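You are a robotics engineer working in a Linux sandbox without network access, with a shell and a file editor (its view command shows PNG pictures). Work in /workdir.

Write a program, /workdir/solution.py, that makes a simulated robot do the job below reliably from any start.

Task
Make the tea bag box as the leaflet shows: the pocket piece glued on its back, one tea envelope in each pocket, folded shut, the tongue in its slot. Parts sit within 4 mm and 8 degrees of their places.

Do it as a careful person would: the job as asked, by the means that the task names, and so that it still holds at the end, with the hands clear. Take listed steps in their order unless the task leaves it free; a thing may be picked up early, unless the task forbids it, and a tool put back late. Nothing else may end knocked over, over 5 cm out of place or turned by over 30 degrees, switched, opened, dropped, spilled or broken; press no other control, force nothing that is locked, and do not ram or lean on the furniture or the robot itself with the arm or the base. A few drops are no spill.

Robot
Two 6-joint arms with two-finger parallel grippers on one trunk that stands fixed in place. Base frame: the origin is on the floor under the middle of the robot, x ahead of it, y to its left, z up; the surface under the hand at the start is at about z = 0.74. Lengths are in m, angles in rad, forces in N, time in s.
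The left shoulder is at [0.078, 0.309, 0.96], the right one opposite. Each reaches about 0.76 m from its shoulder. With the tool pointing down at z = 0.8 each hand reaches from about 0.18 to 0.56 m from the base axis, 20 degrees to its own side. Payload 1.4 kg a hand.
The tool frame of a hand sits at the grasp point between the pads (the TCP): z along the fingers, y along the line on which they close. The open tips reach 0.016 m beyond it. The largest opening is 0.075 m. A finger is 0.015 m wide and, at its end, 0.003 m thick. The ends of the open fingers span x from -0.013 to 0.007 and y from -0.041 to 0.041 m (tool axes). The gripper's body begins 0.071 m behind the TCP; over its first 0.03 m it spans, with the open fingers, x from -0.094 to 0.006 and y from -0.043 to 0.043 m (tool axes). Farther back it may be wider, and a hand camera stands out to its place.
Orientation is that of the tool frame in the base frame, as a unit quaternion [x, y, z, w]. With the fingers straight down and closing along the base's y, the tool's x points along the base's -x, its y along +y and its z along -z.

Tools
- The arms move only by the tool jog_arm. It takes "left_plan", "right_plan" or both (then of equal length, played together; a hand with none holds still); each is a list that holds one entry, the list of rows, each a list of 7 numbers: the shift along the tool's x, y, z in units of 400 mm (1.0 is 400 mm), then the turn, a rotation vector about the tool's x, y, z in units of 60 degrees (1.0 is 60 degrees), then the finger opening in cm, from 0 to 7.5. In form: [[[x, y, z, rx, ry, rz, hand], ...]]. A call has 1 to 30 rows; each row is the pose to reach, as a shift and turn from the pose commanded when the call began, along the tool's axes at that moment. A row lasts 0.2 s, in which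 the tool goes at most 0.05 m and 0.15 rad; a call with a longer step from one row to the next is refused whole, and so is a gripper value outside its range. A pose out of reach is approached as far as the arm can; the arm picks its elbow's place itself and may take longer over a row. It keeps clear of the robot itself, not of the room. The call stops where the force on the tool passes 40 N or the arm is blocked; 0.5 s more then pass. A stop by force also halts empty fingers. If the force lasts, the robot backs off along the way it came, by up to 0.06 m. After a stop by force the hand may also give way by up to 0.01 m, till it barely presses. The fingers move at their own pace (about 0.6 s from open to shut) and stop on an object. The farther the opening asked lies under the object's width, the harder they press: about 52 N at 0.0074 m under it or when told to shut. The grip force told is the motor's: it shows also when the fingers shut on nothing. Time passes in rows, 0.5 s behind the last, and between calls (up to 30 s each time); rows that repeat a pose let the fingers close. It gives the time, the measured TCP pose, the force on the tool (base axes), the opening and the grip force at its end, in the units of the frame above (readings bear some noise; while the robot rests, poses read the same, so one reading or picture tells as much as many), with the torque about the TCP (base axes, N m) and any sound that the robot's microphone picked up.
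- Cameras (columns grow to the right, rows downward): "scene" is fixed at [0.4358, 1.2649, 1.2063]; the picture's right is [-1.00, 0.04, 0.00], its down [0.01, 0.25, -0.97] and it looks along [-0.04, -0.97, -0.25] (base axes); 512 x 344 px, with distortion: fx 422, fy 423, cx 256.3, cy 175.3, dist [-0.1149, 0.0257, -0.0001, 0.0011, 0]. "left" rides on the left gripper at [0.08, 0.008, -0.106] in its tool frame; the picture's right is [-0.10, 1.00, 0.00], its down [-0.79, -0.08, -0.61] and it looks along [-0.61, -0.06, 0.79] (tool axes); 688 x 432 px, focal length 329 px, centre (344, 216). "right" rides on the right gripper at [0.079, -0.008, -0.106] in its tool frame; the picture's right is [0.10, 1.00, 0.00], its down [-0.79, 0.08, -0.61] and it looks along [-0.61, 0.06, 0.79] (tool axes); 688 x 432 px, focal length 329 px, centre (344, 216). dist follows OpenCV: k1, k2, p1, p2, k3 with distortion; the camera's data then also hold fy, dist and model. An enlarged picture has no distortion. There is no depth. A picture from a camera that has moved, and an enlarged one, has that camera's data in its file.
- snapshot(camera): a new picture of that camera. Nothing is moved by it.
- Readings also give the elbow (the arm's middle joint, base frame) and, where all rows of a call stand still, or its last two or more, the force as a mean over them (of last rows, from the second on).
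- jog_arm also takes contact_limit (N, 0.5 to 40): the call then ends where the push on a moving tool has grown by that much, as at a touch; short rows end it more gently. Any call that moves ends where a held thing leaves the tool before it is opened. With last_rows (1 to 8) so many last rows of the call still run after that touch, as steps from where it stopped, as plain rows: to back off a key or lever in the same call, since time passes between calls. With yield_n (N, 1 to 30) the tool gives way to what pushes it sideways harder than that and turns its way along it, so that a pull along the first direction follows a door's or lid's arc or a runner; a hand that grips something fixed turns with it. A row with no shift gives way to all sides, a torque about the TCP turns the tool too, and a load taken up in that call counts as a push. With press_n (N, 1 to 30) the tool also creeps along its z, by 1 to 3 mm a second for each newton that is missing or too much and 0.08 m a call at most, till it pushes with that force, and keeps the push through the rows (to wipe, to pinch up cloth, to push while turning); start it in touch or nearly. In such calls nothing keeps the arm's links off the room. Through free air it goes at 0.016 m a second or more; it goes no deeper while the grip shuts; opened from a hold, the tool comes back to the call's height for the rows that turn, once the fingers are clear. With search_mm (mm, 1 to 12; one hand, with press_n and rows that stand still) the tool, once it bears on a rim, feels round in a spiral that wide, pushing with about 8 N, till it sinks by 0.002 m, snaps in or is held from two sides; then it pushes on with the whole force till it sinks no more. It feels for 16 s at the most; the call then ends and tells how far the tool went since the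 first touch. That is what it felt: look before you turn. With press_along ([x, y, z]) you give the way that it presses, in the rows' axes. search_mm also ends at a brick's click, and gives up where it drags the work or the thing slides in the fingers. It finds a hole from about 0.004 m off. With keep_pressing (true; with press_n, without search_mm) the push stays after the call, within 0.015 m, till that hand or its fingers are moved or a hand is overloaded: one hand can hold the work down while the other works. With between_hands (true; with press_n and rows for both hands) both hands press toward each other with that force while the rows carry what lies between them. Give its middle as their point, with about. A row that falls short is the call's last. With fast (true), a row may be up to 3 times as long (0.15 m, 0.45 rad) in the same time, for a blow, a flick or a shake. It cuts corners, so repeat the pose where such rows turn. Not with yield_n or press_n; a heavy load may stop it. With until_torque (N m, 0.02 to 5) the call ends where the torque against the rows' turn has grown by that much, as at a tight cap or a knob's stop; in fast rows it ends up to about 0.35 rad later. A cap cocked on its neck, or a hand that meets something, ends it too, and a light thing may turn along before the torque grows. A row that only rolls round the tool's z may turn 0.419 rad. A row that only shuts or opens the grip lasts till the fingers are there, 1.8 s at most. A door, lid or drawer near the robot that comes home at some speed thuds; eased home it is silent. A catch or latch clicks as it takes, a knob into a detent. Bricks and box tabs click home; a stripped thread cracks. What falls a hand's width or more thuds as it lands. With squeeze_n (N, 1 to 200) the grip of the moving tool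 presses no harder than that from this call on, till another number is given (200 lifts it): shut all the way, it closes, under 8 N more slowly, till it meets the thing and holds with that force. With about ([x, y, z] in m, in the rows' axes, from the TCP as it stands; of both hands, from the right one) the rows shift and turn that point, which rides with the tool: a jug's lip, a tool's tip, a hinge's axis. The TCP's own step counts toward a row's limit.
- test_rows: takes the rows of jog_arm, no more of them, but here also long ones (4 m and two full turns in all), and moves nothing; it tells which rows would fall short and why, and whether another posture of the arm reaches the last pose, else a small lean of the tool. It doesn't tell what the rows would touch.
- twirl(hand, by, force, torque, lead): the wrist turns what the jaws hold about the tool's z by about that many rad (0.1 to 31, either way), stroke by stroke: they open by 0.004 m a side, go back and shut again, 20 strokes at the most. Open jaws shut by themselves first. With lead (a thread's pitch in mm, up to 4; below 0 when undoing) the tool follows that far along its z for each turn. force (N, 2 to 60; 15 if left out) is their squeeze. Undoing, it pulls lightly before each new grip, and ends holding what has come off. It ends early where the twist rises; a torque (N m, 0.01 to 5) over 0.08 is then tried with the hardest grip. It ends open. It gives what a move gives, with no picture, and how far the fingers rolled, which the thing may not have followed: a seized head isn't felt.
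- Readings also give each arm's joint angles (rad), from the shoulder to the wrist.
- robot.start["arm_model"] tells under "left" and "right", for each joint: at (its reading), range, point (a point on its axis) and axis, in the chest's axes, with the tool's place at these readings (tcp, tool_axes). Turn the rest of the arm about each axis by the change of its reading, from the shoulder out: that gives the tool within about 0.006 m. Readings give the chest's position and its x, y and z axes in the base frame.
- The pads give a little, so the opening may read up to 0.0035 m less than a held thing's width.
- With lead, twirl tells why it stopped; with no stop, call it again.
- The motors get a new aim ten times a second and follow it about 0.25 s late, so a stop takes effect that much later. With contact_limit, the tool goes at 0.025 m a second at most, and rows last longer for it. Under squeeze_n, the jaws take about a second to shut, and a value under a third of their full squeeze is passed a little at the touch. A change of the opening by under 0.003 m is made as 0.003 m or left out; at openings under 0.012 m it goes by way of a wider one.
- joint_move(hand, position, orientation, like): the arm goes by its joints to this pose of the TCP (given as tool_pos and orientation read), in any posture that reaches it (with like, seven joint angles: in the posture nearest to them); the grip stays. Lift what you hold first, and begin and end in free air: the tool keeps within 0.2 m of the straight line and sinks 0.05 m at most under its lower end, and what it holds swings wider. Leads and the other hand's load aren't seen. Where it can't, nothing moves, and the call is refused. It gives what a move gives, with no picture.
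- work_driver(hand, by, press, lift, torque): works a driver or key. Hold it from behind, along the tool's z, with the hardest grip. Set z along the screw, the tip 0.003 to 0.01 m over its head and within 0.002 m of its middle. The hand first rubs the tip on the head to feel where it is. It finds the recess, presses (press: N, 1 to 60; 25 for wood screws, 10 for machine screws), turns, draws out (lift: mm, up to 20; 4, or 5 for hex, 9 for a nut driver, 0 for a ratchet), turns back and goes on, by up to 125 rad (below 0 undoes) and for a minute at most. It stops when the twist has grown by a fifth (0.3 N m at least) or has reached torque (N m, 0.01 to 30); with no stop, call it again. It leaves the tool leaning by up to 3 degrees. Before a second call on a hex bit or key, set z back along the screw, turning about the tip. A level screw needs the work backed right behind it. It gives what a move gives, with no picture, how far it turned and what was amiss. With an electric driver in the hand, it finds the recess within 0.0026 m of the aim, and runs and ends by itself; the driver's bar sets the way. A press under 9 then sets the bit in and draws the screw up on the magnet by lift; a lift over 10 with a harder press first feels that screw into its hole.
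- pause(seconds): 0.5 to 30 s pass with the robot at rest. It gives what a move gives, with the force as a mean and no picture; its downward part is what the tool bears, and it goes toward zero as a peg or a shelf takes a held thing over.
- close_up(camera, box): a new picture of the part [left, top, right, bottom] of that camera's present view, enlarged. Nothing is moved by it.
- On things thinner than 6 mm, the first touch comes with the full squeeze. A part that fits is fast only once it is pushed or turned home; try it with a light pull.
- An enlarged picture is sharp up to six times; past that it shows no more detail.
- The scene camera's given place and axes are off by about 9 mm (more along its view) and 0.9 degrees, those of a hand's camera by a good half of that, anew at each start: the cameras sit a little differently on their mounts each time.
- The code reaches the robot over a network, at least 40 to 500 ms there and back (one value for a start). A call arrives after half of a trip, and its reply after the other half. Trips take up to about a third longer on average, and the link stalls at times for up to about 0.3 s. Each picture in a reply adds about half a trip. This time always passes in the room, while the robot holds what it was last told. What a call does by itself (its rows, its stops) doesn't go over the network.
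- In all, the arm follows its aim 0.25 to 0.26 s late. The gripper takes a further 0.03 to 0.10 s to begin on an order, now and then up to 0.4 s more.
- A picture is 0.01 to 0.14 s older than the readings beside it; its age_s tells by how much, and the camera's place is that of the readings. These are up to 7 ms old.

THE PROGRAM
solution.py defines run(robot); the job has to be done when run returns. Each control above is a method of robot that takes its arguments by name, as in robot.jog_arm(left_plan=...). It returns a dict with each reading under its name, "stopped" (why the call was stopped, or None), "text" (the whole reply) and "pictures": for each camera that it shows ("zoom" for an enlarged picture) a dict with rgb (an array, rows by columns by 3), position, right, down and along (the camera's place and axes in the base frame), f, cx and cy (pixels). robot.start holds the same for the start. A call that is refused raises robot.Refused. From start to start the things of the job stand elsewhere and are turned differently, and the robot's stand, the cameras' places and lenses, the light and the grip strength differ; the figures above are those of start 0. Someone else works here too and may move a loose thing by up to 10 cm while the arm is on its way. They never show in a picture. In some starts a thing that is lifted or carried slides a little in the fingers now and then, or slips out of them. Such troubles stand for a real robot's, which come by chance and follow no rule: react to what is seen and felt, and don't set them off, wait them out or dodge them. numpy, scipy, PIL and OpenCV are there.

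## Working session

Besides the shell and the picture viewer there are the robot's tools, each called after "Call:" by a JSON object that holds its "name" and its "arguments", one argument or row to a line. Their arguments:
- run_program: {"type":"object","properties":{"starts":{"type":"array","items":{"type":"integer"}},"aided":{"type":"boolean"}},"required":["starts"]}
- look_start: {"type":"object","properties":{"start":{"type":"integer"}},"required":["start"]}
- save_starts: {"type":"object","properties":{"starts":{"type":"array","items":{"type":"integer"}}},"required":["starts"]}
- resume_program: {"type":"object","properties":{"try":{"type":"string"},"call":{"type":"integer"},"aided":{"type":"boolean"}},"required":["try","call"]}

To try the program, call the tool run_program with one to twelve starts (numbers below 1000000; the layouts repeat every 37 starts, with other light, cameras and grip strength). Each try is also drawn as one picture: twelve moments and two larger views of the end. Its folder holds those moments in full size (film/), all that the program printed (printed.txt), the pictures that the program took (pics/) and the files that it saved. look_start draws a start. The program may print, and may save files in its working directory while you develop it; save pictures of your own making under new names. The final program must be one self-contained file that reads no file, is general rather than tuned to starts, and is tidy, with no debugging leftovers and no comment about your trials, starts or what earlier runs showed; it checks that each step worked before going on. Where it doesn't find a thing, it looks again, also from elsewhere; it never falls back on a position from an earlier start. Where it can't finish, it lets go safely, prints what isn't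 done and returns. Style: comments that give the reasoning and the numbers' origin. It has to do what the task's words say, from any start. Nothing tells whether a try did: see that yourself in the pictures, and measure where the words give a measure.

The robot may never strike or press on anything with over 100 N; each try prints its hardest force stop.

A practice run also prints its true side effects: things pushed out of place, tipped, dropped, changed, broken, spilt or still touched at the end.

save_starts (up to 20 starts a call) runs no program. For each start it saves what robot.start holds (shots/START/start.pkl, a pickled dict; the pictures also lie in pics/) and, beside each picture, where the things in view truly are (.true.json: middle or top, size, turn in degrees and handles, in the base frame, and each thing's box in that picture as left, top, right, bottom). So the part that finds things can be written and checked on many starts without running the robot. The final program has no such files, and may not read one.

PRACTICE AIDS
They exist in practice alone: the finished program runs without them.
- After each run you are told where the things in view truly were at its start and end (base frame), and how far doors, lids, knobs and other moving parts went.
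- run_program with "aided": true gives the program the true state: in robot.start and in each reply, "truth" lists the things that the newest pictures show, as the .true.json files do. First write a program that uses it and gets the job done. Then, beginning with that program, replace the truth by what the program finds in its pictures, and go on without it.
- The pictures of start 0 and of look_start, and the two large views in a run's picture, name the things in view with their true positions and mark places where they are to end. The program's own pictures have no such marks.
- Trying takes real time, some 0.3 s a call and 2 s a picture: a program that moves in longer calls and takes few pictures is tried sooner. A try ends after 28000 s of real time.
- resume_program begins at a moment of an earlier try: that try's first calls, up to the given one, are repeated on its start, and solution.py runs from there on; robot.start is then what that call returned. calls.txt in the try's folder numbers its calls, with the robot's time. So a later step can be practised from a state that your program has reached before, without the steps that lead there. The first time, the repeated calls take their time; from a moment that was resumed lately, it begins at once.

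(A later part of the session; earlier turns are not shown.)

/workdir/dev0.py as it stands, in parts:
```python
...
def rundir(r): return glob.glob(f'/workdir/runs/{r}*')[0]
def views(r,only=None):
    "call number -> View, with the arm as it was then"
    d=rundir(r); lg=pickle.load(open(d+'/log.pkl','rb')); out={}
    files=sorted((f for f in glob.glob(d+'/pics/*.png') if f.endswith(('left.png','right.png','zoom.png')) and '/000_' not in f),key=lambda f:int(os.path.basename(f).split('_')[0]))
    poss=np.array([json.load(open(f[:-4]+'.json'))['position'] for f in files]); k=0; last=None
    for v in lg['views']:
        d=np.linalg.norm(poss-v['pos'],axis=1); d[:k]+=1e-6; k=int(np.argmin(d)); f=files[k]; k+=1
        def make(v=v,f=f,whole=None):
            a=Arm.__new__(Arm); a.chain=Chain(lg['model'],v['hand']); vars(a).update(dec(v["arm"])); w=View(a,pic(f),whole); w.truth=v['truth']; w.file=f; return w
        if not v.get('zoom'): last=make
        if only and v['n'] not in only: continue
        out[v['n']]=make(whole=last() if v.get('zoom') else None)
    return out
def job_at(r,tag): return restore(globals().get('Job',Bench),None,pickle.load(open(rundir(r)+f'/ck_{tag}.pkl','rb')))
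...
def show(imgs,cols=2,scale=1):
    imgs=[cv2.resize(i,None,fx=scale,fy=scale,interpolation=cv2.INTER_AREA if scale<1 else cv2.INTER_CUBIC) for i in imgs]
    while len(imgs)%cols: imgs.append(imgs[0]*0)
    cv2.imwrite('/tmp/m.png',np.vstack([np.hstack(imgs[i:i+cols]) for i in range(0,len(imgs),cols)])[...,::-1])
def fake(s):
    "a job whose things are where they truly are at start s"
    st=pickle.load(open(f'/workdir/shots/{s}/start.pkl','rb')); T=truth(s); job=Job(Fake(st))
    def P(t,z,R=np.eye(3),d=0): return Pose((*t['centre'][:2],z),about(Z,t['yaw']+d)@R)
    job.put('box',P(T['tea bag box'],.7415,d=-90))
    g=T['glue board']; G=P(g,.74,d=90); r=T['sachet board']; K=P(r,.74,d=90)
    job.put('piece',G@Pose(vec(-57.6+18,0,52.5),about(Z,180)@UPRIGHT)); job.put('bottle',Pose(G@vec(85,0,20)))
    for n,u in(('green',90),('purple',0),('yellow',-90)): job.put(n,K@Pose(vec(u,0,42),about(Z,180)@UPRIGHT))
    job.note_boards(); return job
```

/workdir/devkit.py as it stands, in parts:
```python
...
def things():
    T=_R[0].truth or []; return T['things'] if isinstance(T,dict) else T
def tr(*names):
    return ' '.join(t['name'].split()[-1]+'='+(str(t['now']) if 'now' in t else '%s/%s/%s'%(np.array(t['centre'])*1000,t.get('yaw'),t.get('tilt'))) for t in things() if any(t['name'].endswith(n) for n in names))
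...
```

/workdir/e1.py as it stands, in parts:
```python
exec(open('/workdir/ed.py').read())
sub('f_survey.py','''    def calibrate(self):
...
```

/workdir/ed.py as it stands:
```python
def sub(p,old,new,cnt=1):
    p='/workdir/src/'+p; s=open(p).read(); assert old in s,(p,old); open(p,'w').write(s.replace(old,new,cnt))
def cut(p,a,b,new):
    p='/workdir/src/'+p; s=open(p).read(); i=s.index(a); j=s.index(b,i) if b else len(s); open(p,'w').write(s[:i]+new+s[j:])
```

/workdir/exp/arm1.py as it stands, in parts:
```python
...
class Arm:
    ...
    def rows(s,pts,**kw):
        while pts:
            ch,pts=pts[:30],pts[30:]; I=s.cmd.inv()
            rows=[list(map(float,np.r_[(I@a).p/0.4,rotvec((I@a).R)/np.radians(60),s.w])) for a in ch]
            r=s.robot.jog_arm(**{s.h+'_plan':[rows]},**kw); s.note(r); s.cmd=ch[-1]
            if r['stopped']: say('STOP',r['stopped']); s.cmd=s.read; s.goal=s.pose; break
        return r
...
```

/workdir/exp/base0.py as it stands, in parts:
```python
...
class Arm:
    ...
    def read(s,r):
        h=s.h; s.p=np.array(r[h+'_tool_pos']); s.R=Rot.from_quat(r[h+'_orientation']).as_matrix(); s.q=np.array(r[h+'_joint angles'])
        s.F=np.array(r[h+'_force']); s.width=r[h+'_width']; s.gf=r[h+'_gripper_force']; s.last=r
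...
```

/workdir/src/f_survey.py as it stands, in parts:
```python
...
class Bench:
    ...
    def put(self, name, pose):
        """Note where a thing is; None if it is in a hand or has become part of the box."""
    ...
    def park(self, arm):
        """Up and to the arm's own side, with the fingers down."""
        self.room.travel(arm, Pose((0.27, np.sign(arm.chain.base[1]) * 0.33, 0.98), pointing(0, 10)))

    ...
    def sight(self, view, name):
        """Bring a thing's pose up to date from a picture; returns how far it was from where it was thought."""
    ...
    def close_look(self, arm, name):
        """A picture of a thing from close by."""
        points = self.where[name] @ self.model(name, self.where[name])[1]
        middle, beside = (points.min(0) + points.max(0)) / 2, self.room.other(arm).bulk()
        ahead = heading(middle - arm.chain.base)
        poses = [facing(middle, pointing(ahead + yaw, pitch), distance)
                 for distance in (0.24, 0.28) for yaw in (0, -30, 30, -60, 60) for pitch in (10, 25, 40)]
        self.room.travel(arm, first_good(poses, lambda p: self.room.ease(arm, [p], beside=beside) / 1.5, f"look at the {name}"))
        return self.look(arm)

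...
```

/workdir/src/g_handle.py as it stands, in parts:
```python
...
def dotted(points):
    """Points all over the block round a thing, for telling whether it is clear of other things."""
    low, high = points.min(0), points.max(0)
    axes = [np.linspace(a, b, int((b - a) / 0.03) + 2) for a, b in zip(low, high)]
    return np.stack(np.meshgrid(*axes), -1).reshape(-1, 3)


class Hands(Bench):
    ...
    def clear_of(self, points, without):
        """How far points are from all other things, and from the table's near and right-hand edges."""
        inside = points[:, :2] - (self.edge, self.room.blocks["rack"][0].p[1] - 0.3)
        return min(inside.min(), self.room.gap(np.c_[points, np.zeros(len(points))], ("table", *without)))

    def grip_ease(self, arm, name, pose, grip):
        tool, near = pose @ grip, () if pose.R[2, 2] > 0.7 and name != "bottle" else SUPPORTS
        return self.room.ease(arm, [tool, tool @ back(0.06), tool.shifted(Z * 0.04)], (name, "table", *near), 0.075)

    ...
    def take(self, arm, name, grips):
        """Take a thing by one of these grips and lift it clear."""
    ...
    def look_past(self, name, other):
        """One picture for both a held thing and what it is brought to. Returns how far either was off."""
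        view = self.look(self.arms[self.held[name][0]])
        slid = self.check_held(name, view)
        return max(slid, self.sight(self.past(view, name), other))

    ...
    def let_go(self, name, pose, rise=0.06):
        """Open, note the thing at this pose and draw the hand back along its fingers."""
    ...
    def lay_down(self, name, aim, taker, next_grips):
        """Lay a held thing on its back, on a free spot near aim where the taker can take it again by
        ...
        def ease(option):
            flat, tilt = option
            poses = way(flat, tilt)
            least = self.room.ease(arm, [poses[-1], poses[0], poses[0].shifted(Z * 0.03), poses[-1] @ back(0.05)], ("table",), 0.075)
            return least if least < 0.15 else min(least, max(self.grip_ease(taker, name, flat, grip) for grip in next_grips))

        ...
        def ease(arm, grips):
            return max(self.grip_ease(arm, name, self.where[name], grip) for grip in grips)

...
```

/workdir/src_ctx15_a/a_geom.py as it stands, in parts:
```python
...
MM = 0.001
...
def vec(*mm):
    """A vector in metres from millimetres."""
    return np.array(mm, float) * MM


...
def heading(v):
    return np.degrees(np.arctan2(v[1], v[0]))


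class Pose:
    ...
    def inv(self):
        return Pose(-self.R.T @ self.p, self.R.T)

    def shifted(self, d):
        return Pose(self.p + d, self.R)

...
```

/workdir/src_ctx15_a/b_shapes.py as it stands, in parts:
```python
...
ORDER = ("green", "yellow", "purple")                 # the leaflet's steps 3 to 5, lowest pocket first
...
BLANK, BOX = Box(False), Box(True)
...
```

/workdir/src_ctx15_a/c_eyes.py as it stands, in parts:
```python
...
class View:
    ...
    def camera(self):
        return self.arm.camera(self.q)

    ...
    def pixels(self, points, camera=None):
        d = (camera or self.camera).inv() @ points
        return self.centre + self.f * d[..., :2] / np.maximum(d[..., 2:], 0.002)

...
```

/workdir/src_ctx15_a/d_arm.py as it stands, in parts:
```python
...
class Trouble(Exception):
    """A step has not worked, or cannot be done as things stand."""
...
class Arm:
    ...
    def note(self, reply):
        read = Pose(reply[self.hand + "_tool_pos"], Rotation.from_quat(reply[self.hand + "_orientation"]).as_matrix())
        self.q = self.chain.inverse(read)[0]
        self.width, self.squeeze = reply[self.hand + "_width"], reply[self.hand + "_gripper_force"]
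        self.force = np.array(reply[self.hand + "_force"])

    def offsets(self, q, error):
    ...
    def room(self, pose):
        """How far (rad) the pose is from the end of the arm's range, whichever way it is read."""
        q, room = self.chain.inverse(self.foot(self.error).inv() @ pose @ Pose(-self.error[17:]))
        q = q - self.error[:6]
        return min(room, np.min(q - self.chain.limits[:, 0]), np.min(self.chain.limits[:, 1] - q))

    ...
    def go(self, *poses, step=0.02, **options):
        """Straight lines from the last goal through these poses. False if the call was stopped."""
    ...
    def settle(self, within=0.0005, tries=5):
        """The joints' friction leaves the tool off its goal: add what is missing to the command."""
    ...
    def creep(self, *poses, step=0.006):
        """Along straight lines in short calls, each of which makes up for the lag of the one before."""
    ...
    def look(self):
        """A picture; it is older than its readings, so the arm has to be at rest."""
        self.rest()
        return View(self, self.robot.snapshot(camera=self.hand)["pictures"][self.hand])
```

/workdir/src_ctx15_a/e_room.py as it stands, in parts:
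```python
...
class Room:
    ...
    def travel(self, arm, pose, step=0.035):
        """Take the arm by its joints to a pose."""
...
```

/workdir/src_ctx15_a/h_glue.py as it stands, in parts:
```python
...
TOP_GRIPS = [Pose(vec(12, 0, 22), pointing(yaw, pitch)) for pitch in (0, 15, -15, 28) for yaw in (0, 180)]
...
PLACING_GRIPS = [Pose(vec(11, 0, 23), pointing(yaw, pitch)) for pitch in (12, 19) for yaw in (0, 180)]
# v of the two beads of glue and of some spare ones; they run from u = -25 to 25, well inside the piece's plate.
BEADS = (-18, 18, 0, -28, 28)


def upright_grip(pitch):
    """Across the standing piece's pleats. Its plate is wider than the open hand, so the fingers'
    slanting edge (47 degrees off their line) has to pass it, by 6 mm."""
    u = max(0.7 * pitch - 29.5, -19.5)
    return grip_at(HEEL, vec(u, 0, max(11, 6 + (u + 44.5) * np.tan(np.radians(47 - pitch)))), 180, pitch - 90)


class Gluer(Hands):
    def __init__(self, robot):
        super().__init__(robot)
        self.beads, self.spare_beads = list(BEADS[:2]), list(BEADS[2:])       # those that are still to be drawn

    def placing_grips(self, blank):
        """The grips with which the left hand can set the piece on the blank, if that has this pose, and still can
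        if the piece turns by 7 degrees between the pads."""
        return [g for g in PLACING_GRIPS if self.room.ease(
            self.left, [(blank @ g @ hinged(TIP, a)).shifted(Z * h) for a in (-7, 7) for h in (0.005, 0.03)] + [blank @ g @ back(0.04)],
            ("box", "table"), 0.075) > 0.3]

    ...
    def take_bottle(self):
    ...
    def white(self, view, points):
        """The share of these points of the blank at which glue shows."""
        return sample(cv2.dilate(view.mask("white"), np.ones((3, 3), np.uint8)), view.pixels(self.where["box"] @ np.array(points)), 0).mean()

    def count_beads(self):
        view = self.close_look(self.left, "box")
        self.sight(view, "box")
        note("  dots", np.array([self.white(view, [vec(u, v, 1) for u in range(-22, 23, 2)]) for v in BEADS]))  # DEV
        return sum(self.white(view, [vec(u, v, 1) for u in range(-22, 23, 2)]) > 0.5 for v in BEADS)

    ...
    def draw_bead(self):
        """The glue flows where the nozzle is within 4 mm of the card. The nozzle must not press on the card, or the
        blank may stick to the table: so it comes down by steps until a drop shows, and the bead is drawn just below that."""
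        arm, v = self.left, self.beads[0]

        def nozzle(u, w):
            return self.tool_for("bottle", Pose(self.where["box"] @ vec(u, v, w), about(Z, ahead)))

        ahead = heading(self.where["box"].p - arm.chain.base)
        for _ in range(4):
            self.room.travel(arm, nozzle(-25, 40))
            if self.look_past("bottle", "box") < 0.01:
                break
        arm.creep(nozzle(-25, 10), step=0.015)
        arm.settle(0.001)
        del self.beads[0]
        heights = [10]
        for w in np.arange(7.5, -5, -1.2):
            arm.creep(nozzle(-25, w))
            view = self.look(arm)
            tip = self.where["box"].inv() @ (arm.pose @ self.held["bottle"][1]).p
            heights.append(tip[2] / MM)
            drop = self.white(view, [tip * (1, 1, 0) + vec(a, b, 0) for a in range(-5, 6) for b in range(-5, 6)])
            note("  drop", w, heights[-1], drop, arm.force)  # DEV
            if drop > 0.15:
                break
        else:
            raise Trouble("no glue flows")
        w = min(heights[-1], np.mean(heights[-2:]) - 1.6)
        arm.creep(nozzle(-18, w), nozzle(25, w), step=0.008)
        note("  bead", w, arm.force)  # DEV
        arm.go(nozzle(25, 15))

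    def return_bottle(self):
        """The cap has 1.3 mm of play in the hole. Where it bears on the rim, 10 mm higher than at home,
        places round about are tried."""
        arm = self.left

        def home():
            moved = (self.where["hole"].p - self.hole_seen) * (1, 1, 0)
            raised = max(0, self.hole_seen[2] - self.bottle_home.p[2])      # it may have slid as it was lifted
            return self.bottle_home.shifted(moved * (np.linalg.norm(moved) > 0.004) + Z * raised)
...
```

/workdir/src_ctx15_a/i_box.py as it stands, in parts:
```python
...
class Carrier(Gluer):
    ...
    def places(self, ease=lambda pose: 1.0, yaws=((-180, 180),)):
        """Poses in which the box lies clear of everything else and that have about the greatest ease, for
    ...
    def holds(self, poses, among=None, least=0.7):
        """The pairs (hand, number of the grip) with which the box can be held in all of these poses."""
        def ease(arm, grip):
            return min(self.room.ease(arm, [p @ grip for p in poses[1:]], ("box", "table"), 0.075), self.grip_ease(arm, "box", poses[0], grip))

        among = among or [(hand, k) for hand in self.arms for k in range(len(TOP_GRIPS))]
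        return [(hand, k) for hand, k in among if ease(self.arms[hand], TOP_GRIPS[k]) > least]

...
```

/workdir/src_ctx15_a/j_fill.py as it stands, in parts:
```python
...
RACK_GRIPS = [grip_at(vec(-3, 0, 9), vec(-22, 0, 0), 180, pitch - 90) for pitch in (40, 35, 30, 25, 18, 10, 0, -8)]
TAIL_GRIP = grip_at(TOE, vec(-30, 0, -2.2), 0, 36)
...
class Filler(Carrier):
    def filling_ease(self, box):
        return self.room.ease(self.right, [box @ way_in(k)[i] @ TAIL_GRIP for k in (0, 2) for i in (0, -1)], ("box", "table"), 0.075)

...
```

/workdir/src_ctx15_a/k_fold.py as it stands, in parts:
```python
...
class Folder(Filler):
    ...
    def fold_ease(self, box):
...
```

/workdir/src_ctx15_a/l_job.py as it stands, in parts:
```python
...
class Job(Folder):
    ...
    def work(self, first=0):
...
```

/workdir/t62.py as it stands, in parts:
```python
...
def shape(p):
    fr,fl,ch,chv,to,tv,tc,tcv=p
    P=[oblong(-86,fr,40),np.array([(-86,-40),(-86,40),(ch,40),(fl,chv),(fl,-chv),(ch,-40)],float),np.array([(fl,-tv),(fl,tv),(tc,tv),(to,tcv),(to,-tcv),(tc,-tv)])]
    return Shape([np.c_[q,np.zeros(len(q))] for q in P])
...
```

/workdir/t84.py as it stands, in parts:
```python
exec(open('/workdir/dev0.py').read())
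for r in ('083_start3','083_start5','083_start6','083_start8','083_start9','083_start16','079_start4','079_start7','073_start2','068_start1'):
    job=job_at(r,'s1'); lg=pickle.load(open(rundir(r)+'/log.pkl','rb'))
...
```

```bash
cd /workdir && sed -i 's/    job.note_boards(); return job/    job.note_boards(); job.edge=(G.p[0]+K.p[0])\/2-.205; return job/' dev0.py && cat > t85.py <<'EOF'
exec(open('/workdir/dev0.py').read())
import time
from multiprocessing import Pool
def note(*a): pass
def one(s):
    job=fake(s); box=job.where['box']; o=[s,'edge',round(job.edge/MM),'box',np.round(box.p[:2]/MM),round(box.yaw),'clear',round(job.clear_of(box@dotted(BLANK.points),('box',))/MM)]
    g=job.placing_grips(box); o+=['grips',len(g)]
    if not g:
        footprint=dotted(BLANK.points)
        shifts = sorted((vec(x, y, 0) for x in range(-160, 161, 20) for y in range(-160, 161, 20)), key=np.linalg.norm)
        ok=[d for d in shifts if job.clear_of(box.shifted(d) @ footprint, ("box",)) > 0.005 and job.placing_grips(box.shifted(d * 0.75))]
        o+=['drag',len(ok),ok and ok[0]/MM]
        if ok: box=box.shifted(ok[0]); job.put('box',box); g=job.placing_grips(box)
    class Stop(Exception): pass
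    got=[]
    def trav(arm,p,step=0): raise Stop
    job.room.travel=trav
    fg=globals()['first_good']
    def spy(options,ease,what):
        r=fg(options,ease,what); got.append((r,ease(r))); return r
    globals()['first_good']=spy
    def lay(name,arm,grips,aim,nxt):
        try:
            grip=fg(grips,lambda g: job.grip_ease(arm,name,job.where[name],g),'take')
            job.held[name]=(arm.hand,grip.inv()); job.put(name,None); job.lay_down(name,aim,arm,nxt)
        except Stop: (p,t),e=got[-1]; r=[name,np.round(p.p[:2]/MM),round(p.yaw),t,round(float(e),2)]
        except Trouble as e: r=[name,'!!',str(e)]
        job.held.clear(); job.put(name,None); return r
    o+=lay('piece',job.left,[upright_grip(pitch) for pitch in (45, 40, 35, 30, 25, 20, 16, 12, 8)],(0.32,0.2),g)
    job.glued=True; job.angles[:]=0,0,0,0,0
    P=job.places(job.filling_ease,[(0,110)]); P=sorted(P,key=lambda p: np.linalg.norm(p.p[:2] - (0.34, job.middle)) + abs(p.yaw - 70) / 600)
    o+=['fill',len(P),P and (round(float(job.filling_ease(P[0])),2),np.round(P[0].p[:2]/MM),round(P[0].yaw))]
    if P:
        job.put('box',P[0]); o+=lay('green',job.right,RACK_GRIPS,(P[0] @ vec(-60, -110, 0))[:2],[TAIL_GRIP])
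    job.angles[:]=24,0,12,1,0
    for n in ORDER: job.put(n,None)
    P=job.places(job.fold_ease, [(55, 125), (-125, -55)])
    o+=['fold',len(P),P and (round(float(job.fold_ease(P[0])),2),np.round(P[0].p[:2]/MM),round(P[0].yaw))]
    globals()['first_good']=fg
    return ' '.join(str(x) for x in o).replace('array','')
with Pool(8) as p: print('\n'.join(p.map(one,range(20))))
EOF
nproc; time python3 t85.py
```

```text
2
0 edge 214 box [435.  30.] -27 clear -9 grips 2 piece [319. 190.] 71 25 2.02 fill 235 (3.2, ([318.,  48.]), 69) green [425.  -6.] 117 10 1.15 fold 258 (1.5, ([307.,  95.]), 87)
1 edge 181 box [417.  46.] 140 clear 18 grips 2 piece [248. 221.] -109 40 1.34 fill 228 (3.4, ([332.,  36.]), 64) green [425. -24.] 117 10 1.14 fold 210 (1.68, ([312.,  63.]), 94)
2 edge 179 box [346.  13.] -136 clear 14 grips 4 piece [319. 190.] 71 25 1.76 fill 184 (2.18, ([341.,  36.]), 67) green [425. -21.] 117 25 1.23 fold 165 (1.46, ([296.,  65.]), 90)
3 edge 280 box [497.  48.] 106 clear 40 grips 2 piece [348. 142.] 98 10 1.2 fill 225 (3.55, ([393.,  57.]), 58) green [480.   3.] 113 25 1.36 fold 128 (1.49, ([451.,  70.]), -80)
4 edge 217 box [431. 126.] 35 clear -3 grips 2 piece [319. 190.] 71 25 1.58 fill 179 (3.24, ([333., 118.]), 67) green [429.  84.] 120 25 1.24 fold 119 (1.43, ([411., 131.]), -75)
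5 edge 236 box [425.  23.] -154 clear 16 grips 2 piece [301. 145.] 88 5 1.23 fill 185 (1.26, ([348.,  14.]), 76) green [457.   9.] 96 10 1.14 fold 166 (1.46, ([349.,  39.]), -96)
6 edge 288 box [510.  35.] -137 clear 35 grips 1 piece [360. 204.] 104 5 1.14 fill 265 (3.57, ([368.,  73.]), 82) green [473.  -0.] 114 25 1.22 fold 277 (1.62, ([354.,  68.]), -93)
7 edge 125 box [365. -49.] 160 clear 3 grips 2 piece [344. 113.] 50 40 1.59 fill 204 (3.11, ([331.,  -6.]), 70) green [420. -45.] 108 50 1.26 fold 28 (0.99, ([351., -47.]), -78)
8 edge 158 box [347. -15.] -48 clear 26 grips 2 piece [385. 130.] 29 40 1.57 fill 157 (1.5, ([344.,  -6.]), 68) green [428. -94.] 89 40 1.1 fold 33 (1.49, ([363.,   7.]), 106)
9 edge 179 box [ 388. -107.] -158 clear 34 grips 1 piece [362.  67.] 42 25 1.54 fill 203 (3.47, ([326., -55.]), 71) green [ 425. -106.] 117 10 1.12 fold 202 (1.61, ([372., -54.]), 108)
10 edge 334 box [523. 105.] -7 clear 9 grips 1 piece [402. 259.] -79 5 1.63 fill 212 (3.65, ([426., 137.]), 74) green [ 495. -248.] 95 10 1.14 fold 135 (1.89, ([438., 135.]), -76)
11 edge 118 box [373. -29.] 85 clear 36 grips 2 piece [280.  98.] 86 50 1.42 fill 158 (2.08, ([312.,  -1.]), 61) green [ 399. -138.] 107 40 1.22 fold 21 (0.86, ([343.,  -6.]), 103)
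12 edge 122 box [358.  93.] 85 clear 32 grips 2 piece [270. 188.] 79 40 1.0 fill 209 (2.32, ([336., 101.]), 72) green [424. -19.] 109 58 1.21 fold 3 (0.69, ([280., 131.]), 90)
13 edge 281 box [501.  66.] 44 clear 2 grips 3 piece [355. 144.] 32 5 1.6 fill 221 (1.2, ([404.,  45.]), 74) green [ 489. -290.] 58 10 1.06 fold 60 (1.26, ([422.,  72.]), -86)
14 edge 244 box [471.  41.] 132 clear 35 grips 2 piece [328.  40.] 48 5 1.69 fill 207 (3.16, ([352.,  67.]), 71) green [480.  31.] 113 10 1.11 fold 223 (1.46, ([425.,  77.]), -80)
15 edge 257 box [495.  71.] 158 clear 6 grips 2 piece [465. 211.] 88 10 1.28 fill 221 (3.21, ([353.,  65.]), 81) green [480.  44.] 113 25 1.36 fold 209 (1.49, ([327.,  52.]), -88)
16 edge 275 box [474. -82.] -37 clear 13 grips 0 drag 9 [-60.  40.   0.] piece [457.  94.] 44 10 1.33 fill 265 (2.14, ([381., -85.]), 83) green [ 480. -102.] 113 10 1.17 fold 246 (1.57, ([426., -52.]), 102)
17 edge 210 box [406.  16.] -87 clear 26 grips 2 piece [300. 111.] -90 25 1.08 fill 195 (3.37, ([331.,  13.]), 72) green [429. -13.] 120 10 1.15 fold 198 (1.52, ([377.,  16.]), 108)
18 edge 124 box [357.  61.] 17 clear -17 grips 2 piece [319. 175.] -74 40 1.07 fill 213 (3.01, ([355.,  48.]), 74) green [424. -69.] 109 58 1.33 fold 51 (1.52, ([373.,   5.]), -94)
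19 edge 130 box [316. 140.] 28 clear 17 grips 2 piece [357.  35.] -100 40 1.59 fill 106 (2.16, ([347., 122.]), 67) green [ 389. -221.] 79 10 1.0 fold 15 (1.03, ([327., 146.]), -81)
real	2m16.119s
user	4m29.019s
sys	0m0.148s
```

```bash
cd /workdir && cat > t86.py <<'EOF'
exec(open('/workdir/dev0.py').read())
r='083_start9'; lg=pickle.load(open(rundir(r)+'/log.pkl','rb')); T={n:rep.get('time') for n,_,_,rep in lg['log']}
ns=[v['n'] for v in lg['views'] if v['n']>=350 and not v.get('zoom')]
V=views(r,ns); ims=[]; box=job_at(r,'s3').where['box']
for n,v in V.items():
    c=box@vec(0,0,0); px=v.pixels(c); 
    if not(40<px[0]<650 and 40<px[1]<390) or np.linalg.norm(v.camera.p-c)>.36: continue
    P=np.stack(np.meshgrid(np.arange(-50,50,.7),np.arange(-42,42,.7),[1]),-1)[:,:,0]*MM; q=v.pixels(box@P.reshape(-1,3)).reshape(*P.shape[:2],2).astype(np.float32)
    im=cv2.remap(v.rgb,q[...,0],q[...,1],1); t=max(T[k] or 0 for k in range(n-3,n+1)); cv2.putText(im,'%d %.0f'%(n,t),(2,12),0,.4,(255,255,0)); ims.append(im)
print(len(ims)); show(ims[::max(1,len(ims)//27)],9)
EOF
python3 t86.py; cat m1.py; cat build.py
```

```text
35
def main(job):
    job.work()
# build.py main.py [run tag]: dev build -> solution.py ; build.py final -> the deliverable
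import sys,glob,re,base64,zlib,pickle
src=''.join(open(f).read() for f in sorted(glob.glob('/workdir/src/[a-y]_*.py')))
if sys.argv[1]=='final':
    out=''.join(l for l in (src+open('/workdir/src/z_run.py').read()).splitlines(True) if not l.rstrip().endswith('# DEV'))
else:
    c=''
    if len(sys.argv)>2:
        d=glob.glob(f'/workdir/runs/{sys.argv[2]}*')[0]; raw=open(f'{d}/ck_{sys.argv[3]}.pkl','rb').read(); c=base64.b64encode(zlib.compress(raw)).decode(); print('resume',d.split('/')[-1],'call',pickle.loads(raw)['n'])
    out=src+open('/workdir/devkit.py').read()+f'CHECKPOINT={c!r}\n'+open(sys.argv[1]).read()
compile(out,'solution.py','exec'); open('/workdir/solution.py','w').write(out)
```

View /tmp/m.png

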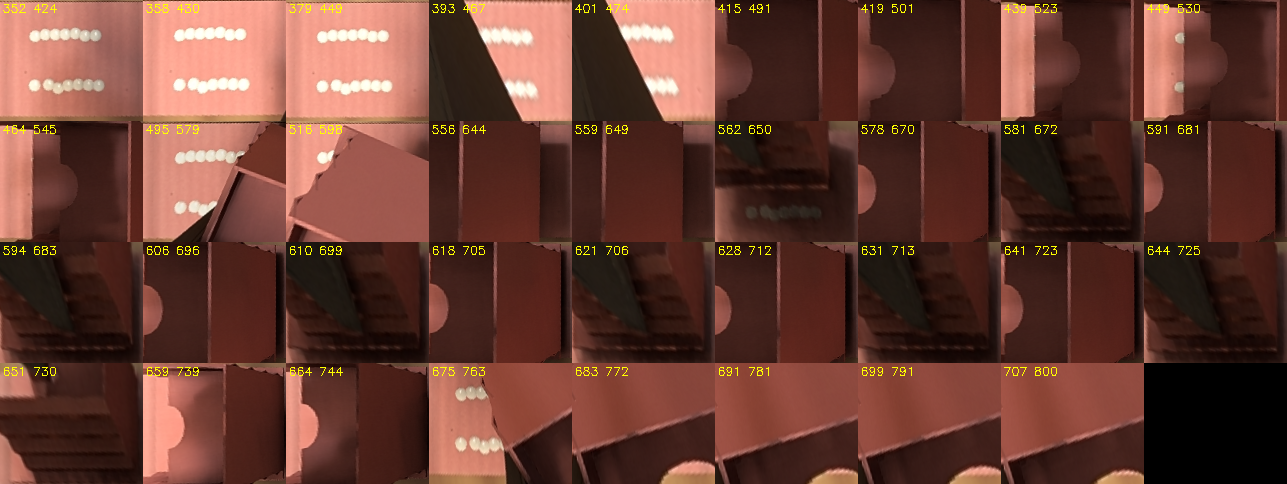

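```bash
cd /workdir && cat > e2.py <<'EOF'
exec(open('/workdir/ed.py').read())
sub('h_glue.py','''# v of the two beads of glue and of some spare ones; they run from u = -25 to 25, well inside the piece's plate.
BEADS = (-18, 18, 0, -28, 28)
''','''# Glue goes on in rows of dots (9 mm wide), well inside the piece's plate: v of two rows and of spare ones, and u of the dots.
ROWS, DOTS = (-18, 18, 0, -28, 28, -9, 9), range(-25, 26, 10)
''')
sub('h_glue.py','''        self.beads, self.spare_beads = list(BEADS[:2]), list(BEADS[2:])       # those that are still to be drawn
''','''        self.rows = list(ROWS)      # those that are still bare
        self.dabbed = {}            # the others, with the time at which each was made
''')
cut('h_glue.py','    def count_beads(self):','        def nozzle(u, w):','''    def check_rows(self):
        """Strike out the rows in which less than 4 dots show."""
        view = self.close_look(self.left, "box")
        self.sight(view, "box")
        for v in list(self.dabbed):
            note("  dots", v, np.array([self.white(view, [vec(u + a, v + b, 1) for a in (-2, 0, 2) for b in (-2, 0, 2)]) for u in DOTS]))  # DEV
            if sum(self.white(view, [vec(u + a, v + b, 1) for a in (-2, 0, 2) for b in (-2, 0, 2)]) > 0.4 for u in DOTS) < 4:
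                del self.dabbed[v]

    def glue(self):
        while True:
            while len(self.dabbed) < 2 and self.rows:
                if "bottle" not in self.held:
                    self.take_bottle()
                self.dab_row()
            if "bottle" in self.held:
                self.return_bottle()
            self.check_rows()
            if len(self.dabbed) >= 2 or not self.rows:
                break
        if not self.dabbed:
            raise Trouble("no glue shows on the blank")

    def dab_row(self):
        """The glue flows where the nozzle is within 4 mm of the card. A nozzle that slides on the card may stick the
        blank to the table, so each dot is dabbed on from above. For the first one the nozzle comes down by
        steps until a drop shows, and for the others it goes just below that height."""
        arm, v = self.left, self.rows[0]

        def tip():
            return self.where["box"].inv() @ (arm.pose @ self.held["bottle"][1]).p

''')
cut('h_glue.py','''        ahead = heading(self.where["box"].p - arm.chain.base)
        for _ in range(4):
            self.room.travel(arm, nozzle(-25, 40))''','    def return_bottle(self):','''        ahead = heading(self.where["box"].p - arm.chain.base)
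        for _ in range(4):
            self.room.travel(arm, nozzle(DOTS[0], 40))
            if self.look_past("bottle", "box") < 0.01:
                break
        arm.creep(nozzle(DOTS[0], 10), step=0.015)
        arm.settle(0.001)
        del self.rows[0]
        heights = [10]
        for w in np.arange(7.5, -5, -1.2):
            arm.creep(nozzle(DOTS[0], w))
            view = self.look(arm)
            heights.append(tip()[2] / MM)
            drop = self.white(view, [tip() * (1, 1, 0) + vec(a, b, 0) for a in range(-5, 6) for b in range(-5, 6)])
            note("  drop", w, heights[-1], drop, arm.force)  # DEV
            if drop > 0.15:
                break
        else:
            raise Trouble("no glue flows")
        w = min(heights[-1], np.mean(heights[-2:]) - 1.2)
        for last, u in zip(DOTS, DOTS[1:]):
            arm.go(nozzle(last, w + 10), nozzle(u, w + 10), nozzle(u, w), step=0.006)
            for _ in range(4):
                if tip()[2] / MM < w + 0.3:
                    break
                arm.go(arm.goal.shifted(Z * -0.001))
            note("  dab", w, tip() / MM, arm.force)  # DEV
        arm.go(nozzle(DOTS[-1], 20))
        self.dabbed[v] = arm.time

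''')
sub('d_arm.py','''        self.force = np.array(reply[self.hand + "_force"])
''','''        self.force, self.time = np.array(reply[self.hand + "_force"]), reply["time"]
''')
EOF
python3 e2.py; cat > m42.py <<'EOF'
def main(job):
    x=[t for t in things() if t['name']=='tea bag box'][0]['centre'][0]
    age=min({.497:190,.425:230,.347:270,.510:320}.items(),key=lambda e:abs(e[0]-x))[1]
    lu=job.line_up
    def line_up():
        while job.left.time-max(job.dabbed.values())<age-35: job.left.note(job.robot.pause(seconds=10))
        lu(); note('AGE',[job.left.time-t for t in job.dabbed.values()])
    job.line_up=line_up
    st=job.steps
    def lift():
        job.take(job.left,'box',[TOP_GRIPS[job.holds([job.where['box']],[('left',k) for k in range(8)],.2)[0][1]]]); job.look(job.left); note('LIFTED',tr('box','piece'))
        job.left.go(job.left.goal.shifted(Z*-.03)); job.let_go('box',None)
    job.steps=lambda: st()[:4]+[('lift',['box'],lambda:(job.park(job.right),lift()))]
    job.work()
EOF
python3 build.py m42.py; python3 - <<'EOF'
import pickle; print(pickle.load(open('/workdir/shots/3/start.pkl','rb'))['time'])
EOF
```

```text
0.0
```

Call:
{"name": "run_program", "arguments": {
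  "starts": [3,5,8,6],
  "aided": true
}}

```text
start 3: the program ran to its end; ended at 209 s after 132 calls; force stops 0; side effects: none; picture: runs/094_start3/film.png
truly, at the start (base frame, m): tea bag box middle [0.497, 0.048, 0.741], turned -164.0 degrees; pleated pocket piece middle [0.431, 0.317, 0.792], turned -71.0 degrees; tea envelope middle [0.573, -0.21, 0.782], turned -97.0 degrees; tea envelope middle [0.395, -0.188, 0.782], turned -97.0 degrees; tea envelope middle [0.484, -0.199, 0.782], turned -97.0 degrees; sachet board middle [0.484, -0.199, 0.753], turned -97.0 degrees; tea bag box front middle [0.462, 0.172, 0.741], turned to 0.0 degrees (shut 90.0, open 0.0); tea bag box bottom middle [0.479, 0.111, 0.741], turned to 0.0 degrees (shut 90.0, open 0.0); tea bag box tongue middle [0.53, -0.068, 0.741], turned to 0.0 degrees (shut 90.0, open 0.0); tea bag box flap middle [0.524, -0.049, 0.741], turned to 0.0 degrees (shut 90.0, open 0.0); tea bag box top middle [0.515, -0.015, 0.741], turned to 0.0 degrees (shut 90.0, open 0.0); glue board middle [0.486, 0.335, 0.765], turned -71.0 degrees; craft glue middle [0.566, 0.362, 0.814], turned -71.0 degrees
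truly, at the end (base frame, m): tea bag box middle [0.497, 0.048, 0.741], turned -164.0 degrees; pleated pocket piece middle [0.431, 0.317, 0.792], turned -71.0 degrees; tea envelope middle [0.573, -0.21, 0.782], turned -97.0 degrees; tea envelope middle [0.395, -0.188, 0.782], turned -97.0 degrees; tea envelope middle [0.484, -0.199, 0.782], turned -97.0 degrees; craft glue middle [0.566, 0.362, 0.814], turned -71.0 degrees; glue board middle [0.486, 0.335, 0.765], turned -71.0 degrees; tea bag box front middle [0.462, 0.172, 0.741], turned to 0.0 degrees (shut 90.0, open 0.0); sachet board middle [0.484, -0.199, 0.753], turned -97.0 degrees; tea bag box bottom middle [0.479, 0.111, 0.741], turned to 0.0 degrees (shut 90.0, open 0.0); tea towel middle [0.676, 0.567, 0.761], its own corners [[0.557, 0.638, 0.747], [0.557, 0.482, 0.759], [0.793, 0.496, 0.747], [0.793, 0.637, 0.747]], 32% lying open; linen tray middle [0.675, 0.565, 0.76], turned -90.0 degrees; tea bag box tongue middle [0.53, -0.068, 0.741], turned to 0.0 degrees (shut 90.0, open 0.0); tea bag box flap middle [0.524, -0.049, 0.741], turned to 0.0 degrees (shut 90.0, open 0.0); tea bag box top middle [0.515, -0.015, 0.741], turned to 0.0 degrees (shut 90.0, open 0.0)
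truly, parts that move: tea bag box front turns from 90 (shut) to 0 (open) degrees: 0 at the start, 0 to 0 on the way, 0 at the end; tea bag box bottom turns from 90 (shut) to 0 (open) degrees: 0 at the start, 0 to 0 on the way, 0 at the end; tea bag box tongue turns from 90 (shut) to 0 (open) degrees: 0 at the start, 0 to 0 on the way, 0 at the end; tea bag box flap turns from 90 (shut) to 0 (open) degrees: 0 at the start, 0 to 0 on the way, 0 at the end; tea bag box top turns from 90 (shut) to 0 (open) degrees: 0 at the start, 0 to 0 on the way, 0 at the end

start 5: the program ran to its end; ended at 205 s after 129 calls; force stops 0; side effects: none; picture: runs/094_start5/film.png
truly, at the start (base frame, m): tea bag box middle [0.425, 0.023, 0.741], turned -64.0 degrees; pleated pocket piece middle [0.398, 0.274, 0.792], turned -96.0 degrees; tea envelope middle [0.514, -0.203, 0.782], turned -80.0 degrees; tea envelope middle [0.337, -0.236, 0.782], turned -80.0 degrees; tea envelope middle [0.426, -0.22, 0.782], turned -80.0 degrees; tea bag box front middle [0.31, -0.033, 0.741], turned to 0.0 degrees (shut 90.0, open 0.0); tea bag box bottom middle [0.367, -0.005, 0.741], turned to 0.0 degrees (shut 90.0, open 0.0); sachet board middle [0.426, -0.22, 0.753], turned -80.0 degrees; tea bag box top middle [0.485, 0.052, 0.741], turned to 0.0 degrees (shut 90.0, open 0.0); tea bag box flap middle [0.516, 0.067, 0.741], turned to 0.0 degrees (shut 90.0, open 0.0); tea bag box tongue middle [0.533, 0.076, 0.741], turned to 0.0 degrees (shut 90.0, open 0.0); glue board middle [0.455, 0.268, 0.765], turned -96.0 degrees; craft glue middle [0.54, 0.259, 0.814], turned -96.0 degrees; leaflet middle [0.702, -0.046, 0.873], turned -91.0 degrees
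truly, at the end (base frame, m): tea bag box middle [0.425, 0.023, 0.741], turned -64.0 degrees; pleated pocket piece middle [0.398, 0.274, 0.792], turned -96.0 degrees; tea envelope middle [0.514, -0.203, 0.782], turned -80.0 degrees; tea envelope middle [0.337, -0.236, 0.782], turned -80.0 degrees; tea envelope middle [0.426, -0.22, 0.782], turned -80.0 degrees; craft glue middle [0.54, 0.259, 0.814], turned -96.0 degrees; glue board middle [0.455, 0.268, 0.765], turned -96.0 degrees; tea bag box tongue middle [0.533, 0.076, 0.741], turned to 0.0 degrees (shut 90.0, open 0.0); tea bag box flap middle [0.516, 0.067, 0.741], turned to 0.0 degrees (shut 90.0, open 0.0); sachet board middle [0.426, -0.22, 0.753], turned -80.0 degrees; tea bag box top middle [0.485, 0.052, 0.741], turned to 0.0 degrees (shut 90.0, open 0.0); tea bag box front middle [0.31, -0.033, 0.741], turned to 0.0 degrees (shut 90.0, open 0.0); tea bag box bottom middle [0.367, -0.005, 0.741], turned to 0.0 degrees (shut 90.0, open 0.0); tea towel middle [0.625, 0.567, 0.761], its own corners [[0.507, 0.638, 0.747], [0.507, 0.482, 0.759], [0.743, 0.496, 0.747], [0.742, 0.637, 0.747]], 32% lying open; linen tray middle [0.625, 0.565, 0.76], turned -90.0 degrees; leaflet middle [0.702, -0.046, 0.873], turned -91.0 degrees
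truly, parts that move: tea bag box front turns from 90 (shut) to 0 (open) degrees: 0 at the start, 0 to 0 on the way, 0 at the end; tea bag box bottom turns from 90 (shut) to 0 (open) degrees: 0 at the start, 0 to 0 on the way, 0 at the end; tea bag box top turns from 90 (shut) to 0 (open) degrees: 0 at the start, 0 to 0 on the way, 0 at the end; tea bag box flap turns from 90 (shut) to 0 (open) degrees: 0 at the start, 0 to 0 on the way, 0 at the end; tea bag box tongue turns from 90 (shut) to 0 (open) degrees: 0 at the start, 0 to 0 on the way, 0 at the end

start 8: the program ran to its end; ended at 218 s after 136 calls; force stops 0; side effects: none; picture: runs/094_start8/film.png
truly, at the start (base frame, m): tea bag box middle [0.347, -0.015, 0.741], turned 42.0 degrees; pleated pocket piece middle [0.293, 0.246, 0.792], turned -81.0 degrees; tea envelope middle [0.466, -0.256, 0.782], turned -88.0 degrees; tea envelope middle [0.286, -0.262, 0.782], turned -88.0 degrees; tea envelope middle [0.376, -0.259, 0.782], turned -88.0 degrees; tea bag box top middle [0.303, 0.034, 0.741], turned to 0.0 degrees (shut 90.0, open 0.0); tea bag box flap middle [0.28, 0.06, 0.741], turned to 0.0 degrees (shut 90.0, open 0.0); tea bag box tongue middle [0.267, 0.074, 0.741], turned to 0.0 degrees (shut 90.0, open 0.0); sachet board middle [0.376, -0.259, 0.753], turned -88.0 degrees; craft glue middle [0.434, 0.268, 0.814], turned -81.0 degrees; tea bag box bottom middle [0.391, -0.064, 0.741], turned to 0.0 degrees (shut 90.0, open 0.0); glue board middle [0.35, 0.255, 0.765], turned -81.0 degrees; tea bag box front middle [0.433, -0.111, 0.741], turned to 0.0 degrees (shut 90.0, open 0.0); leaflet middle [0.723, -0.143, 0.873], turned -71.0 degrees
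truly, at the end (base frame, m): tea bag box middle [0.347, -0.015, 0.741], turned 42.0 degrees; pleated pocket piece middle [0.293, 0.246, 0.792], turned -81.0 degrees; tea envelope middle [0.466, -0.256, 0.782], turned -88.0 degrees; tea envelope middle [0.286, -0.262, 0.782], turned -88.0 degrees; tea envelope middle [0.376, -0.259, 0.782], turned -88.0 degrees; craft glue middle [0.434, 0.268, 0.814], turned -81.0 degrees; glue board middle [0.35, 0.255, 0.765], turned -81.0 degrees; sachet board middle [0.376, -0.259, 0.753], turned -88.0 degrees; tea bag box front middle [0.433, -0.111, 0.741], turned to 0.0 degrees (shut 90.0, open 0.0); tea bag box bottom middle [0.391, -0.064, 0.741], turned to 0.0 degrees (shut 90.0, open 0.0); tea bag box tongue middle [0.267, 0.074, 0.741], turned to 0.0 degrees (shut 90.0, open 0.0); tea bag box flap middle [0.28, 0.06, 0.741], turned to 0.0 degrees (shut 90.0, open 0.0); tea bag box top middle [0.303, 0.034, 0.741], turned to 0.0 degrees (shut 90.0, open 0.0); tea towel middle [0.576, 0.517, 0.761], its own corners [[0.457, 0.588, 0.747], [0.457, 0.432, 0.759], [0.693, 0.446, 0.747], [0.693, 0.587, 0.747]], 32% lying open; linen tray middle [0.575, 0.515, 0.76], turned -90.0 degrees; leaflet middle [0.723, -0.143, 0.873], turned -71.0 degrees
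truly, parts that move: tea bag box top turns from 90 (shut) to 0 (open) degrees: 0 at the start, 0 to 0 on the way, 0 at the end; tea bag box flap turns from 90 (shut) to 0 (open) degrees: 0 at the start, 0 to 0 on the way, 0 at the end; tea bag box tongue turns from 90 (shut) to 0 (open) degrees: 0 at the start, 0 to 0 on the way, 0 at the end; tea bag box bottom turns from 90 (shut) to 0 (open) degrees: 0 at the start, 0 to 0 on the way, 0 at the end; tea bag box front turns from 90 (shut) to 0 (open) degrees: 0 at the start, 0 to 0 on the way, 0 at the end

start 6: the program ran to its end; ended at 202 s after 144 calls; force stops 0; side effects: none; picture: runs/094_start6/film.png
truly, at the start (base frame, m): tea bag box middle [0.51, 0.035, 0.741], turned -47.0 degrees; pleated pocket piece middle [0.454, 0.349, 0.792], turned -91.0 degrees; tea envelope middle [0.565, -0.205, 0.782], turned -85.0 degrees; tea envelope middle [0.385, -0.22, 0.782], turned -85.0 degrees; tea envelope middle [0.475, -0.212, 0.782], turned -85.0 degrees; tea bag box bottom middle [0.463, -0.009, 0.741], turned to 0.0 degrees (shut 90.0, open 0.0); tea bag box front middle [0.417, -0.053, 0.741], turned to 0.0 degrees (shut 90.0, open 0.0); tea bag box top middle [0.558, 0.081, 0.741], turned to 0.0 degrees (shut 90.0, open 0.0); tea bag box flap middle [0.583, 0.105, 0.741], turned to 0.0 degrees (shut 90.0, open 0.0); tea bag box tongue middle [0.598, 0.118, 0.741], turned to 0.0 degrees (shut 90.0, open 0.0); glue board middle [0.512, 0.348, 0.765], turned -91.0 degrees; craft glue middle [0.597, 0.346, 0.814], turned -91.0 degrees; sachet board middle [0.475, -0.212, 0.753], turned -85.0 degrees
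truly, at the end (base frame, m): tea bag box middle [0.51, 0.035, 0.741], turned -47.0 degrees; pleated pocket piece middle [0.454, 0.349, 0.792], turned -91.0 degrees; tea envelope middle [0.565, -0.205, 0.782], turned -85.0 degrees; tea envelope middle [0.385, -0.22, 0.782], turned -85.0 degrees; tea envelope middle [0.475, -0.212, 0.782], turned -85.0 degrees; craft glue middle [0.597, 0.346, 0.814], turned -91.0 degrees; glue board middle [0.512, 0.348, 0.765], turned -91.0 degrees; sachet board middle [0.475, -0.212, 0.753], turned -85.0 degrees; tea bag box tongue middle [0.598, 0.118, 0.741], turned to 0.0 degrees (shut 90.0, open 0.0); tea bag box front middle [0.417, -0.053, 0.741], turned to 0.0 degrees (shut 90.0, open 0.0); tea bag box flap middle [0.583, 0.105, 0.741], turned to 0.0 degrees (shut 90.0, open 0.0); tea towel middle [0.675, 0.567, 0.761], its own corners [[0.557, 0.638, 0.747], [0.557, 0.482, 0.759], [0.793, 0.496, 0.747], [0.792, 0.637, 0.747]], 32% lying open; linen tray middle [0.675, 0.565, 0.76], turned -90.0 degrees; tea bag box top middle [0.558, 0.081, 0.741], turned to 0.0 degrees (shut 90.0, open 0.0); tea bag box bottom middle [0.463, -0.009, 0.741], turned to 0.0 degrees (shut 90.0, open 0.0)
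truly, parts that move: tea bag box bottom turns from 90 (shut) to 0 (open) degrees: 0 at the start, 0 to 0 on the way, 0 at the end; tea bag box front turns from 90 (shut) to 0 (open) degrees: 0 at the start, 0 to 0 on the way, 0 at the end; tea bag box top turns from 90 (shut) to 0 (open) degrees: 0 at the start, 0 to 0 on the way, 0 at the end; tea bag box flap turns from 90 (shut) to 0 (open) degrees: 0 at the start, 0 to 0 on the way, 0 at the end; tea bag box tongue turns from 90 (shut) to 0 (open) degrees: 0 at the start, 0 to 0 on the way, 0 at the end
```

```bash
cd /workdir && tail -25 runs/094_start3/out.txt | cut -c1-220
```

```text
#122 t192   spot right green 0.5159 ([ 585.9 -209.   778.8] mm, [-124.1    7.   123.5] deg)
#122 t192   spot right purple 0.6318 ([ 495.  -197.4  778.9] mm, [-124.1    7.4  123.5] deg)
#126 t198   spot right green 0.5159 ([ 585.9 -209.   778.8] mm, [-124.1    7.   123.5] deg)
#126 t198   spot right purple 0.6318 ([ 495.  -197.4  778.9] mm, [-124.1    7.4  123.5] deg)
#129 t203   spot right green 0.5205 ([ 580.7 -207.3  780.3] mm, [-124.3    6.3  124.1] deg)
#129 t203   spot right purple 0.76 ([ 492.4 -198.   778.2] mm, [-124.9    6.5  123.5] deg)
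#132 t208   spot right green 0.5962 ([ 584.  -209.3  779.6] mm, [ 5.8 89.3 -5.6] deg)
#132 t208   spot right purple 0.76 ([ 492.4 -198.   778.2] mm, [-124.9    6.5  123.5] deg)
#132 t208 DONE find the things box=[497.  48. 741.]/-164.0/0 piece=[431. 317. 792.]/-71.0/90 envelope=[ 573. -210.  782.]/-97.0/90 envelope=[ 395. -188.  782.]/-97.0/90 envelope=[ 484. -199.  782.]/-97.0/90 glue=[566. 36
#132 t208 CRASH Traceback (most recent call last):
  File "solution.py", line 2412, in run
    try: main(job)
         ~~~~^^^^^
  File "solution.py", line 2456, in main
    job.work()
    ~~~~~~~~^^
  File "solution.py", line 2334, in work
    note("DONE", what, tr("box", "piece", "envelope", "glue")); ck(self, f"s{k + 1}")  # DEV
                                                                ~~^^^^^^^^^^^^^^^^^^^
  File "solution.py", line 2386, in ck
    pickle.dump(st,open(f'ck_{tag}.pkl','wb')); note('== checkpoint',tag)
    ~~~~~~~~~~~^^^^^^^^^^^^^^^^^^^^^^^^^^^^^^^
AttributeError: Can't get local object 'main.<locals>.line_up'

#132 t208 end cpu 23.0021
```

```bash
cd /workdir && sed -i 's/    job.line_up=line_up/    Job.line_up=lambda s: line_up()/; s/    job.steps=lambda: /    Job.steps=lambda s: /' m42.py && python3 build.py m42.py && cat m42.py && grep -h " spot right" runs/083_start*/out.txt runs/079_start[47]*/out.txt | grep -v box | cut -c1-60 | awk '{print $1,$5,$6}' | tr '\n' ';'
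```

```text
def main(job):
    x=[t for t in things() if t['name']=='tea bag box'][0]['centre'][0]
    age=min({.497:190,.425:230,.347:270,.510:320}.items(),key=lambda e:abs(e[0]-x))[1]
    lu=job.line_up
    def line_up():
        while job.left.time-max(job.dabbed.values())<age-35: job.left.note(job.robot.pause(seconds=10))
        lu(); note('AGE',[job.left.time-t for t in job.dabbed.values()])
    Job.line_up=lambda s: line_up()
    st=job.steps
    def lift():
        job.take(job.left,'box',[TOP_GRIPS[job.holds([job.where['box']],[('left',k) for k in range(8)],.2)[0][1]]]); job.look(job.left); note('LIFTED',tr('box','piece'))
        job.left.go(job.left.goal.shifted(Z*-.03)); job.let_go('box',None)
    Job.steps=lambda s: st()[:4]+[('lift',['box'],lambda:(job.park(job.right),lift()))]
    job.work()
#103 green 0.0;#103 yellow 0.9836;#103 purple 0.0;#106 green 0.5917;#106 purple 0.6815;#109 green 0.7741;#109 purple 0.7619;#189 piece 0.5299;#196 piece 0.5299;#202 piece 0.5299;#208 piece 0.5299;#215 piece 0.5299;#230 piece 0.5546;#238 piece 0.5546;#245 piece 0.5546;#251 piece 0.5546;#258 piece 0.5546;#274 piece 0.5416;#280 piece 0.5416;#286 piece 0.5416;#293 piece 0.5416;#301 piece 0.5416;#318 piece 0.5212;#325 piece 0.5212;#332 piece 0.5212;#341 piece 0.5212;#347 piece 0.5212;#130 green 0.4281;#130 yellow 0.9636;#130 purple 0.5815;#133 green 0.4281;#133 purple 0.6;#136 green 0.4281;#136 purple 0.6;#139 green 0.549;#139 purple 0.75;#142 green 0.549;#142 purple 0.75;#114 green 0.386;#114 yellow 1.0;#114 purple 0.517;#117 green 0.386;#117 purple 0.5909;#120 green 0.386;#120 purple 0.5909;#123 green 0.6735;#123 purple 0.6459;#127 green 0.6735;#127 purple 0.6459;#138 green 0.6009;#138 yellow 0.9167;#138 purple 0.574;#141 green 0.6604;#141 purple 0.574;#144 green 0.6604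;#144 purple 0.574;#148 green 0.6604;#148 purple 0.7107;#151 green 0.6984;#151 purple 0.7286;#474 green 0.6759;#481 green 0.6759;#487 green 0.6759;#493 green 0.6759;#499 green 0.6935;#559 green 0.5892;#566 green 0.6024;#573 green 0.6024;#581 green 0.6519;#589 green 0.6856;#629 green 0.6835;#636 green 0.7692;#674 green 0.6593;#682 green 0.6604;#689 green 0.6604;#696 green 0.6604;#704 green 0.7049;#122 green 0.369;#122 yellow 0.8667;#122 purple 0.8036;#126 green 0.5455;#126 purple 0.8036;#129 green 0.5455;#129 purple 0.8036;#132 green 0.6935;#132 purple 0.8036;#136 green 0.6935;#136 purple 0.8036;#107 green 0.0;#107 yellow 0.9143;#107 purple 0.6339;#111 green 0.7593;#111 purple 0.7288;#110 green 0.7593;#110 yellow 0.95;#110 purple 0.5603;#113 green 0.7593;#113 purple 0.6949;#117 green 0.7593;#117 purple 0.6949;#121 green 0.7593;#121 purple 0.6949;#124 green 0.7593;#124 purple 0.6949;#111 green 0.0;#111 yellow 0.6794;#111 purple 0.6875;#114 green 0.7742;#114 yellow 0.6794;#114 purple 0.9302;#117 green 0.7742;#117 yellow 0.9722;
```

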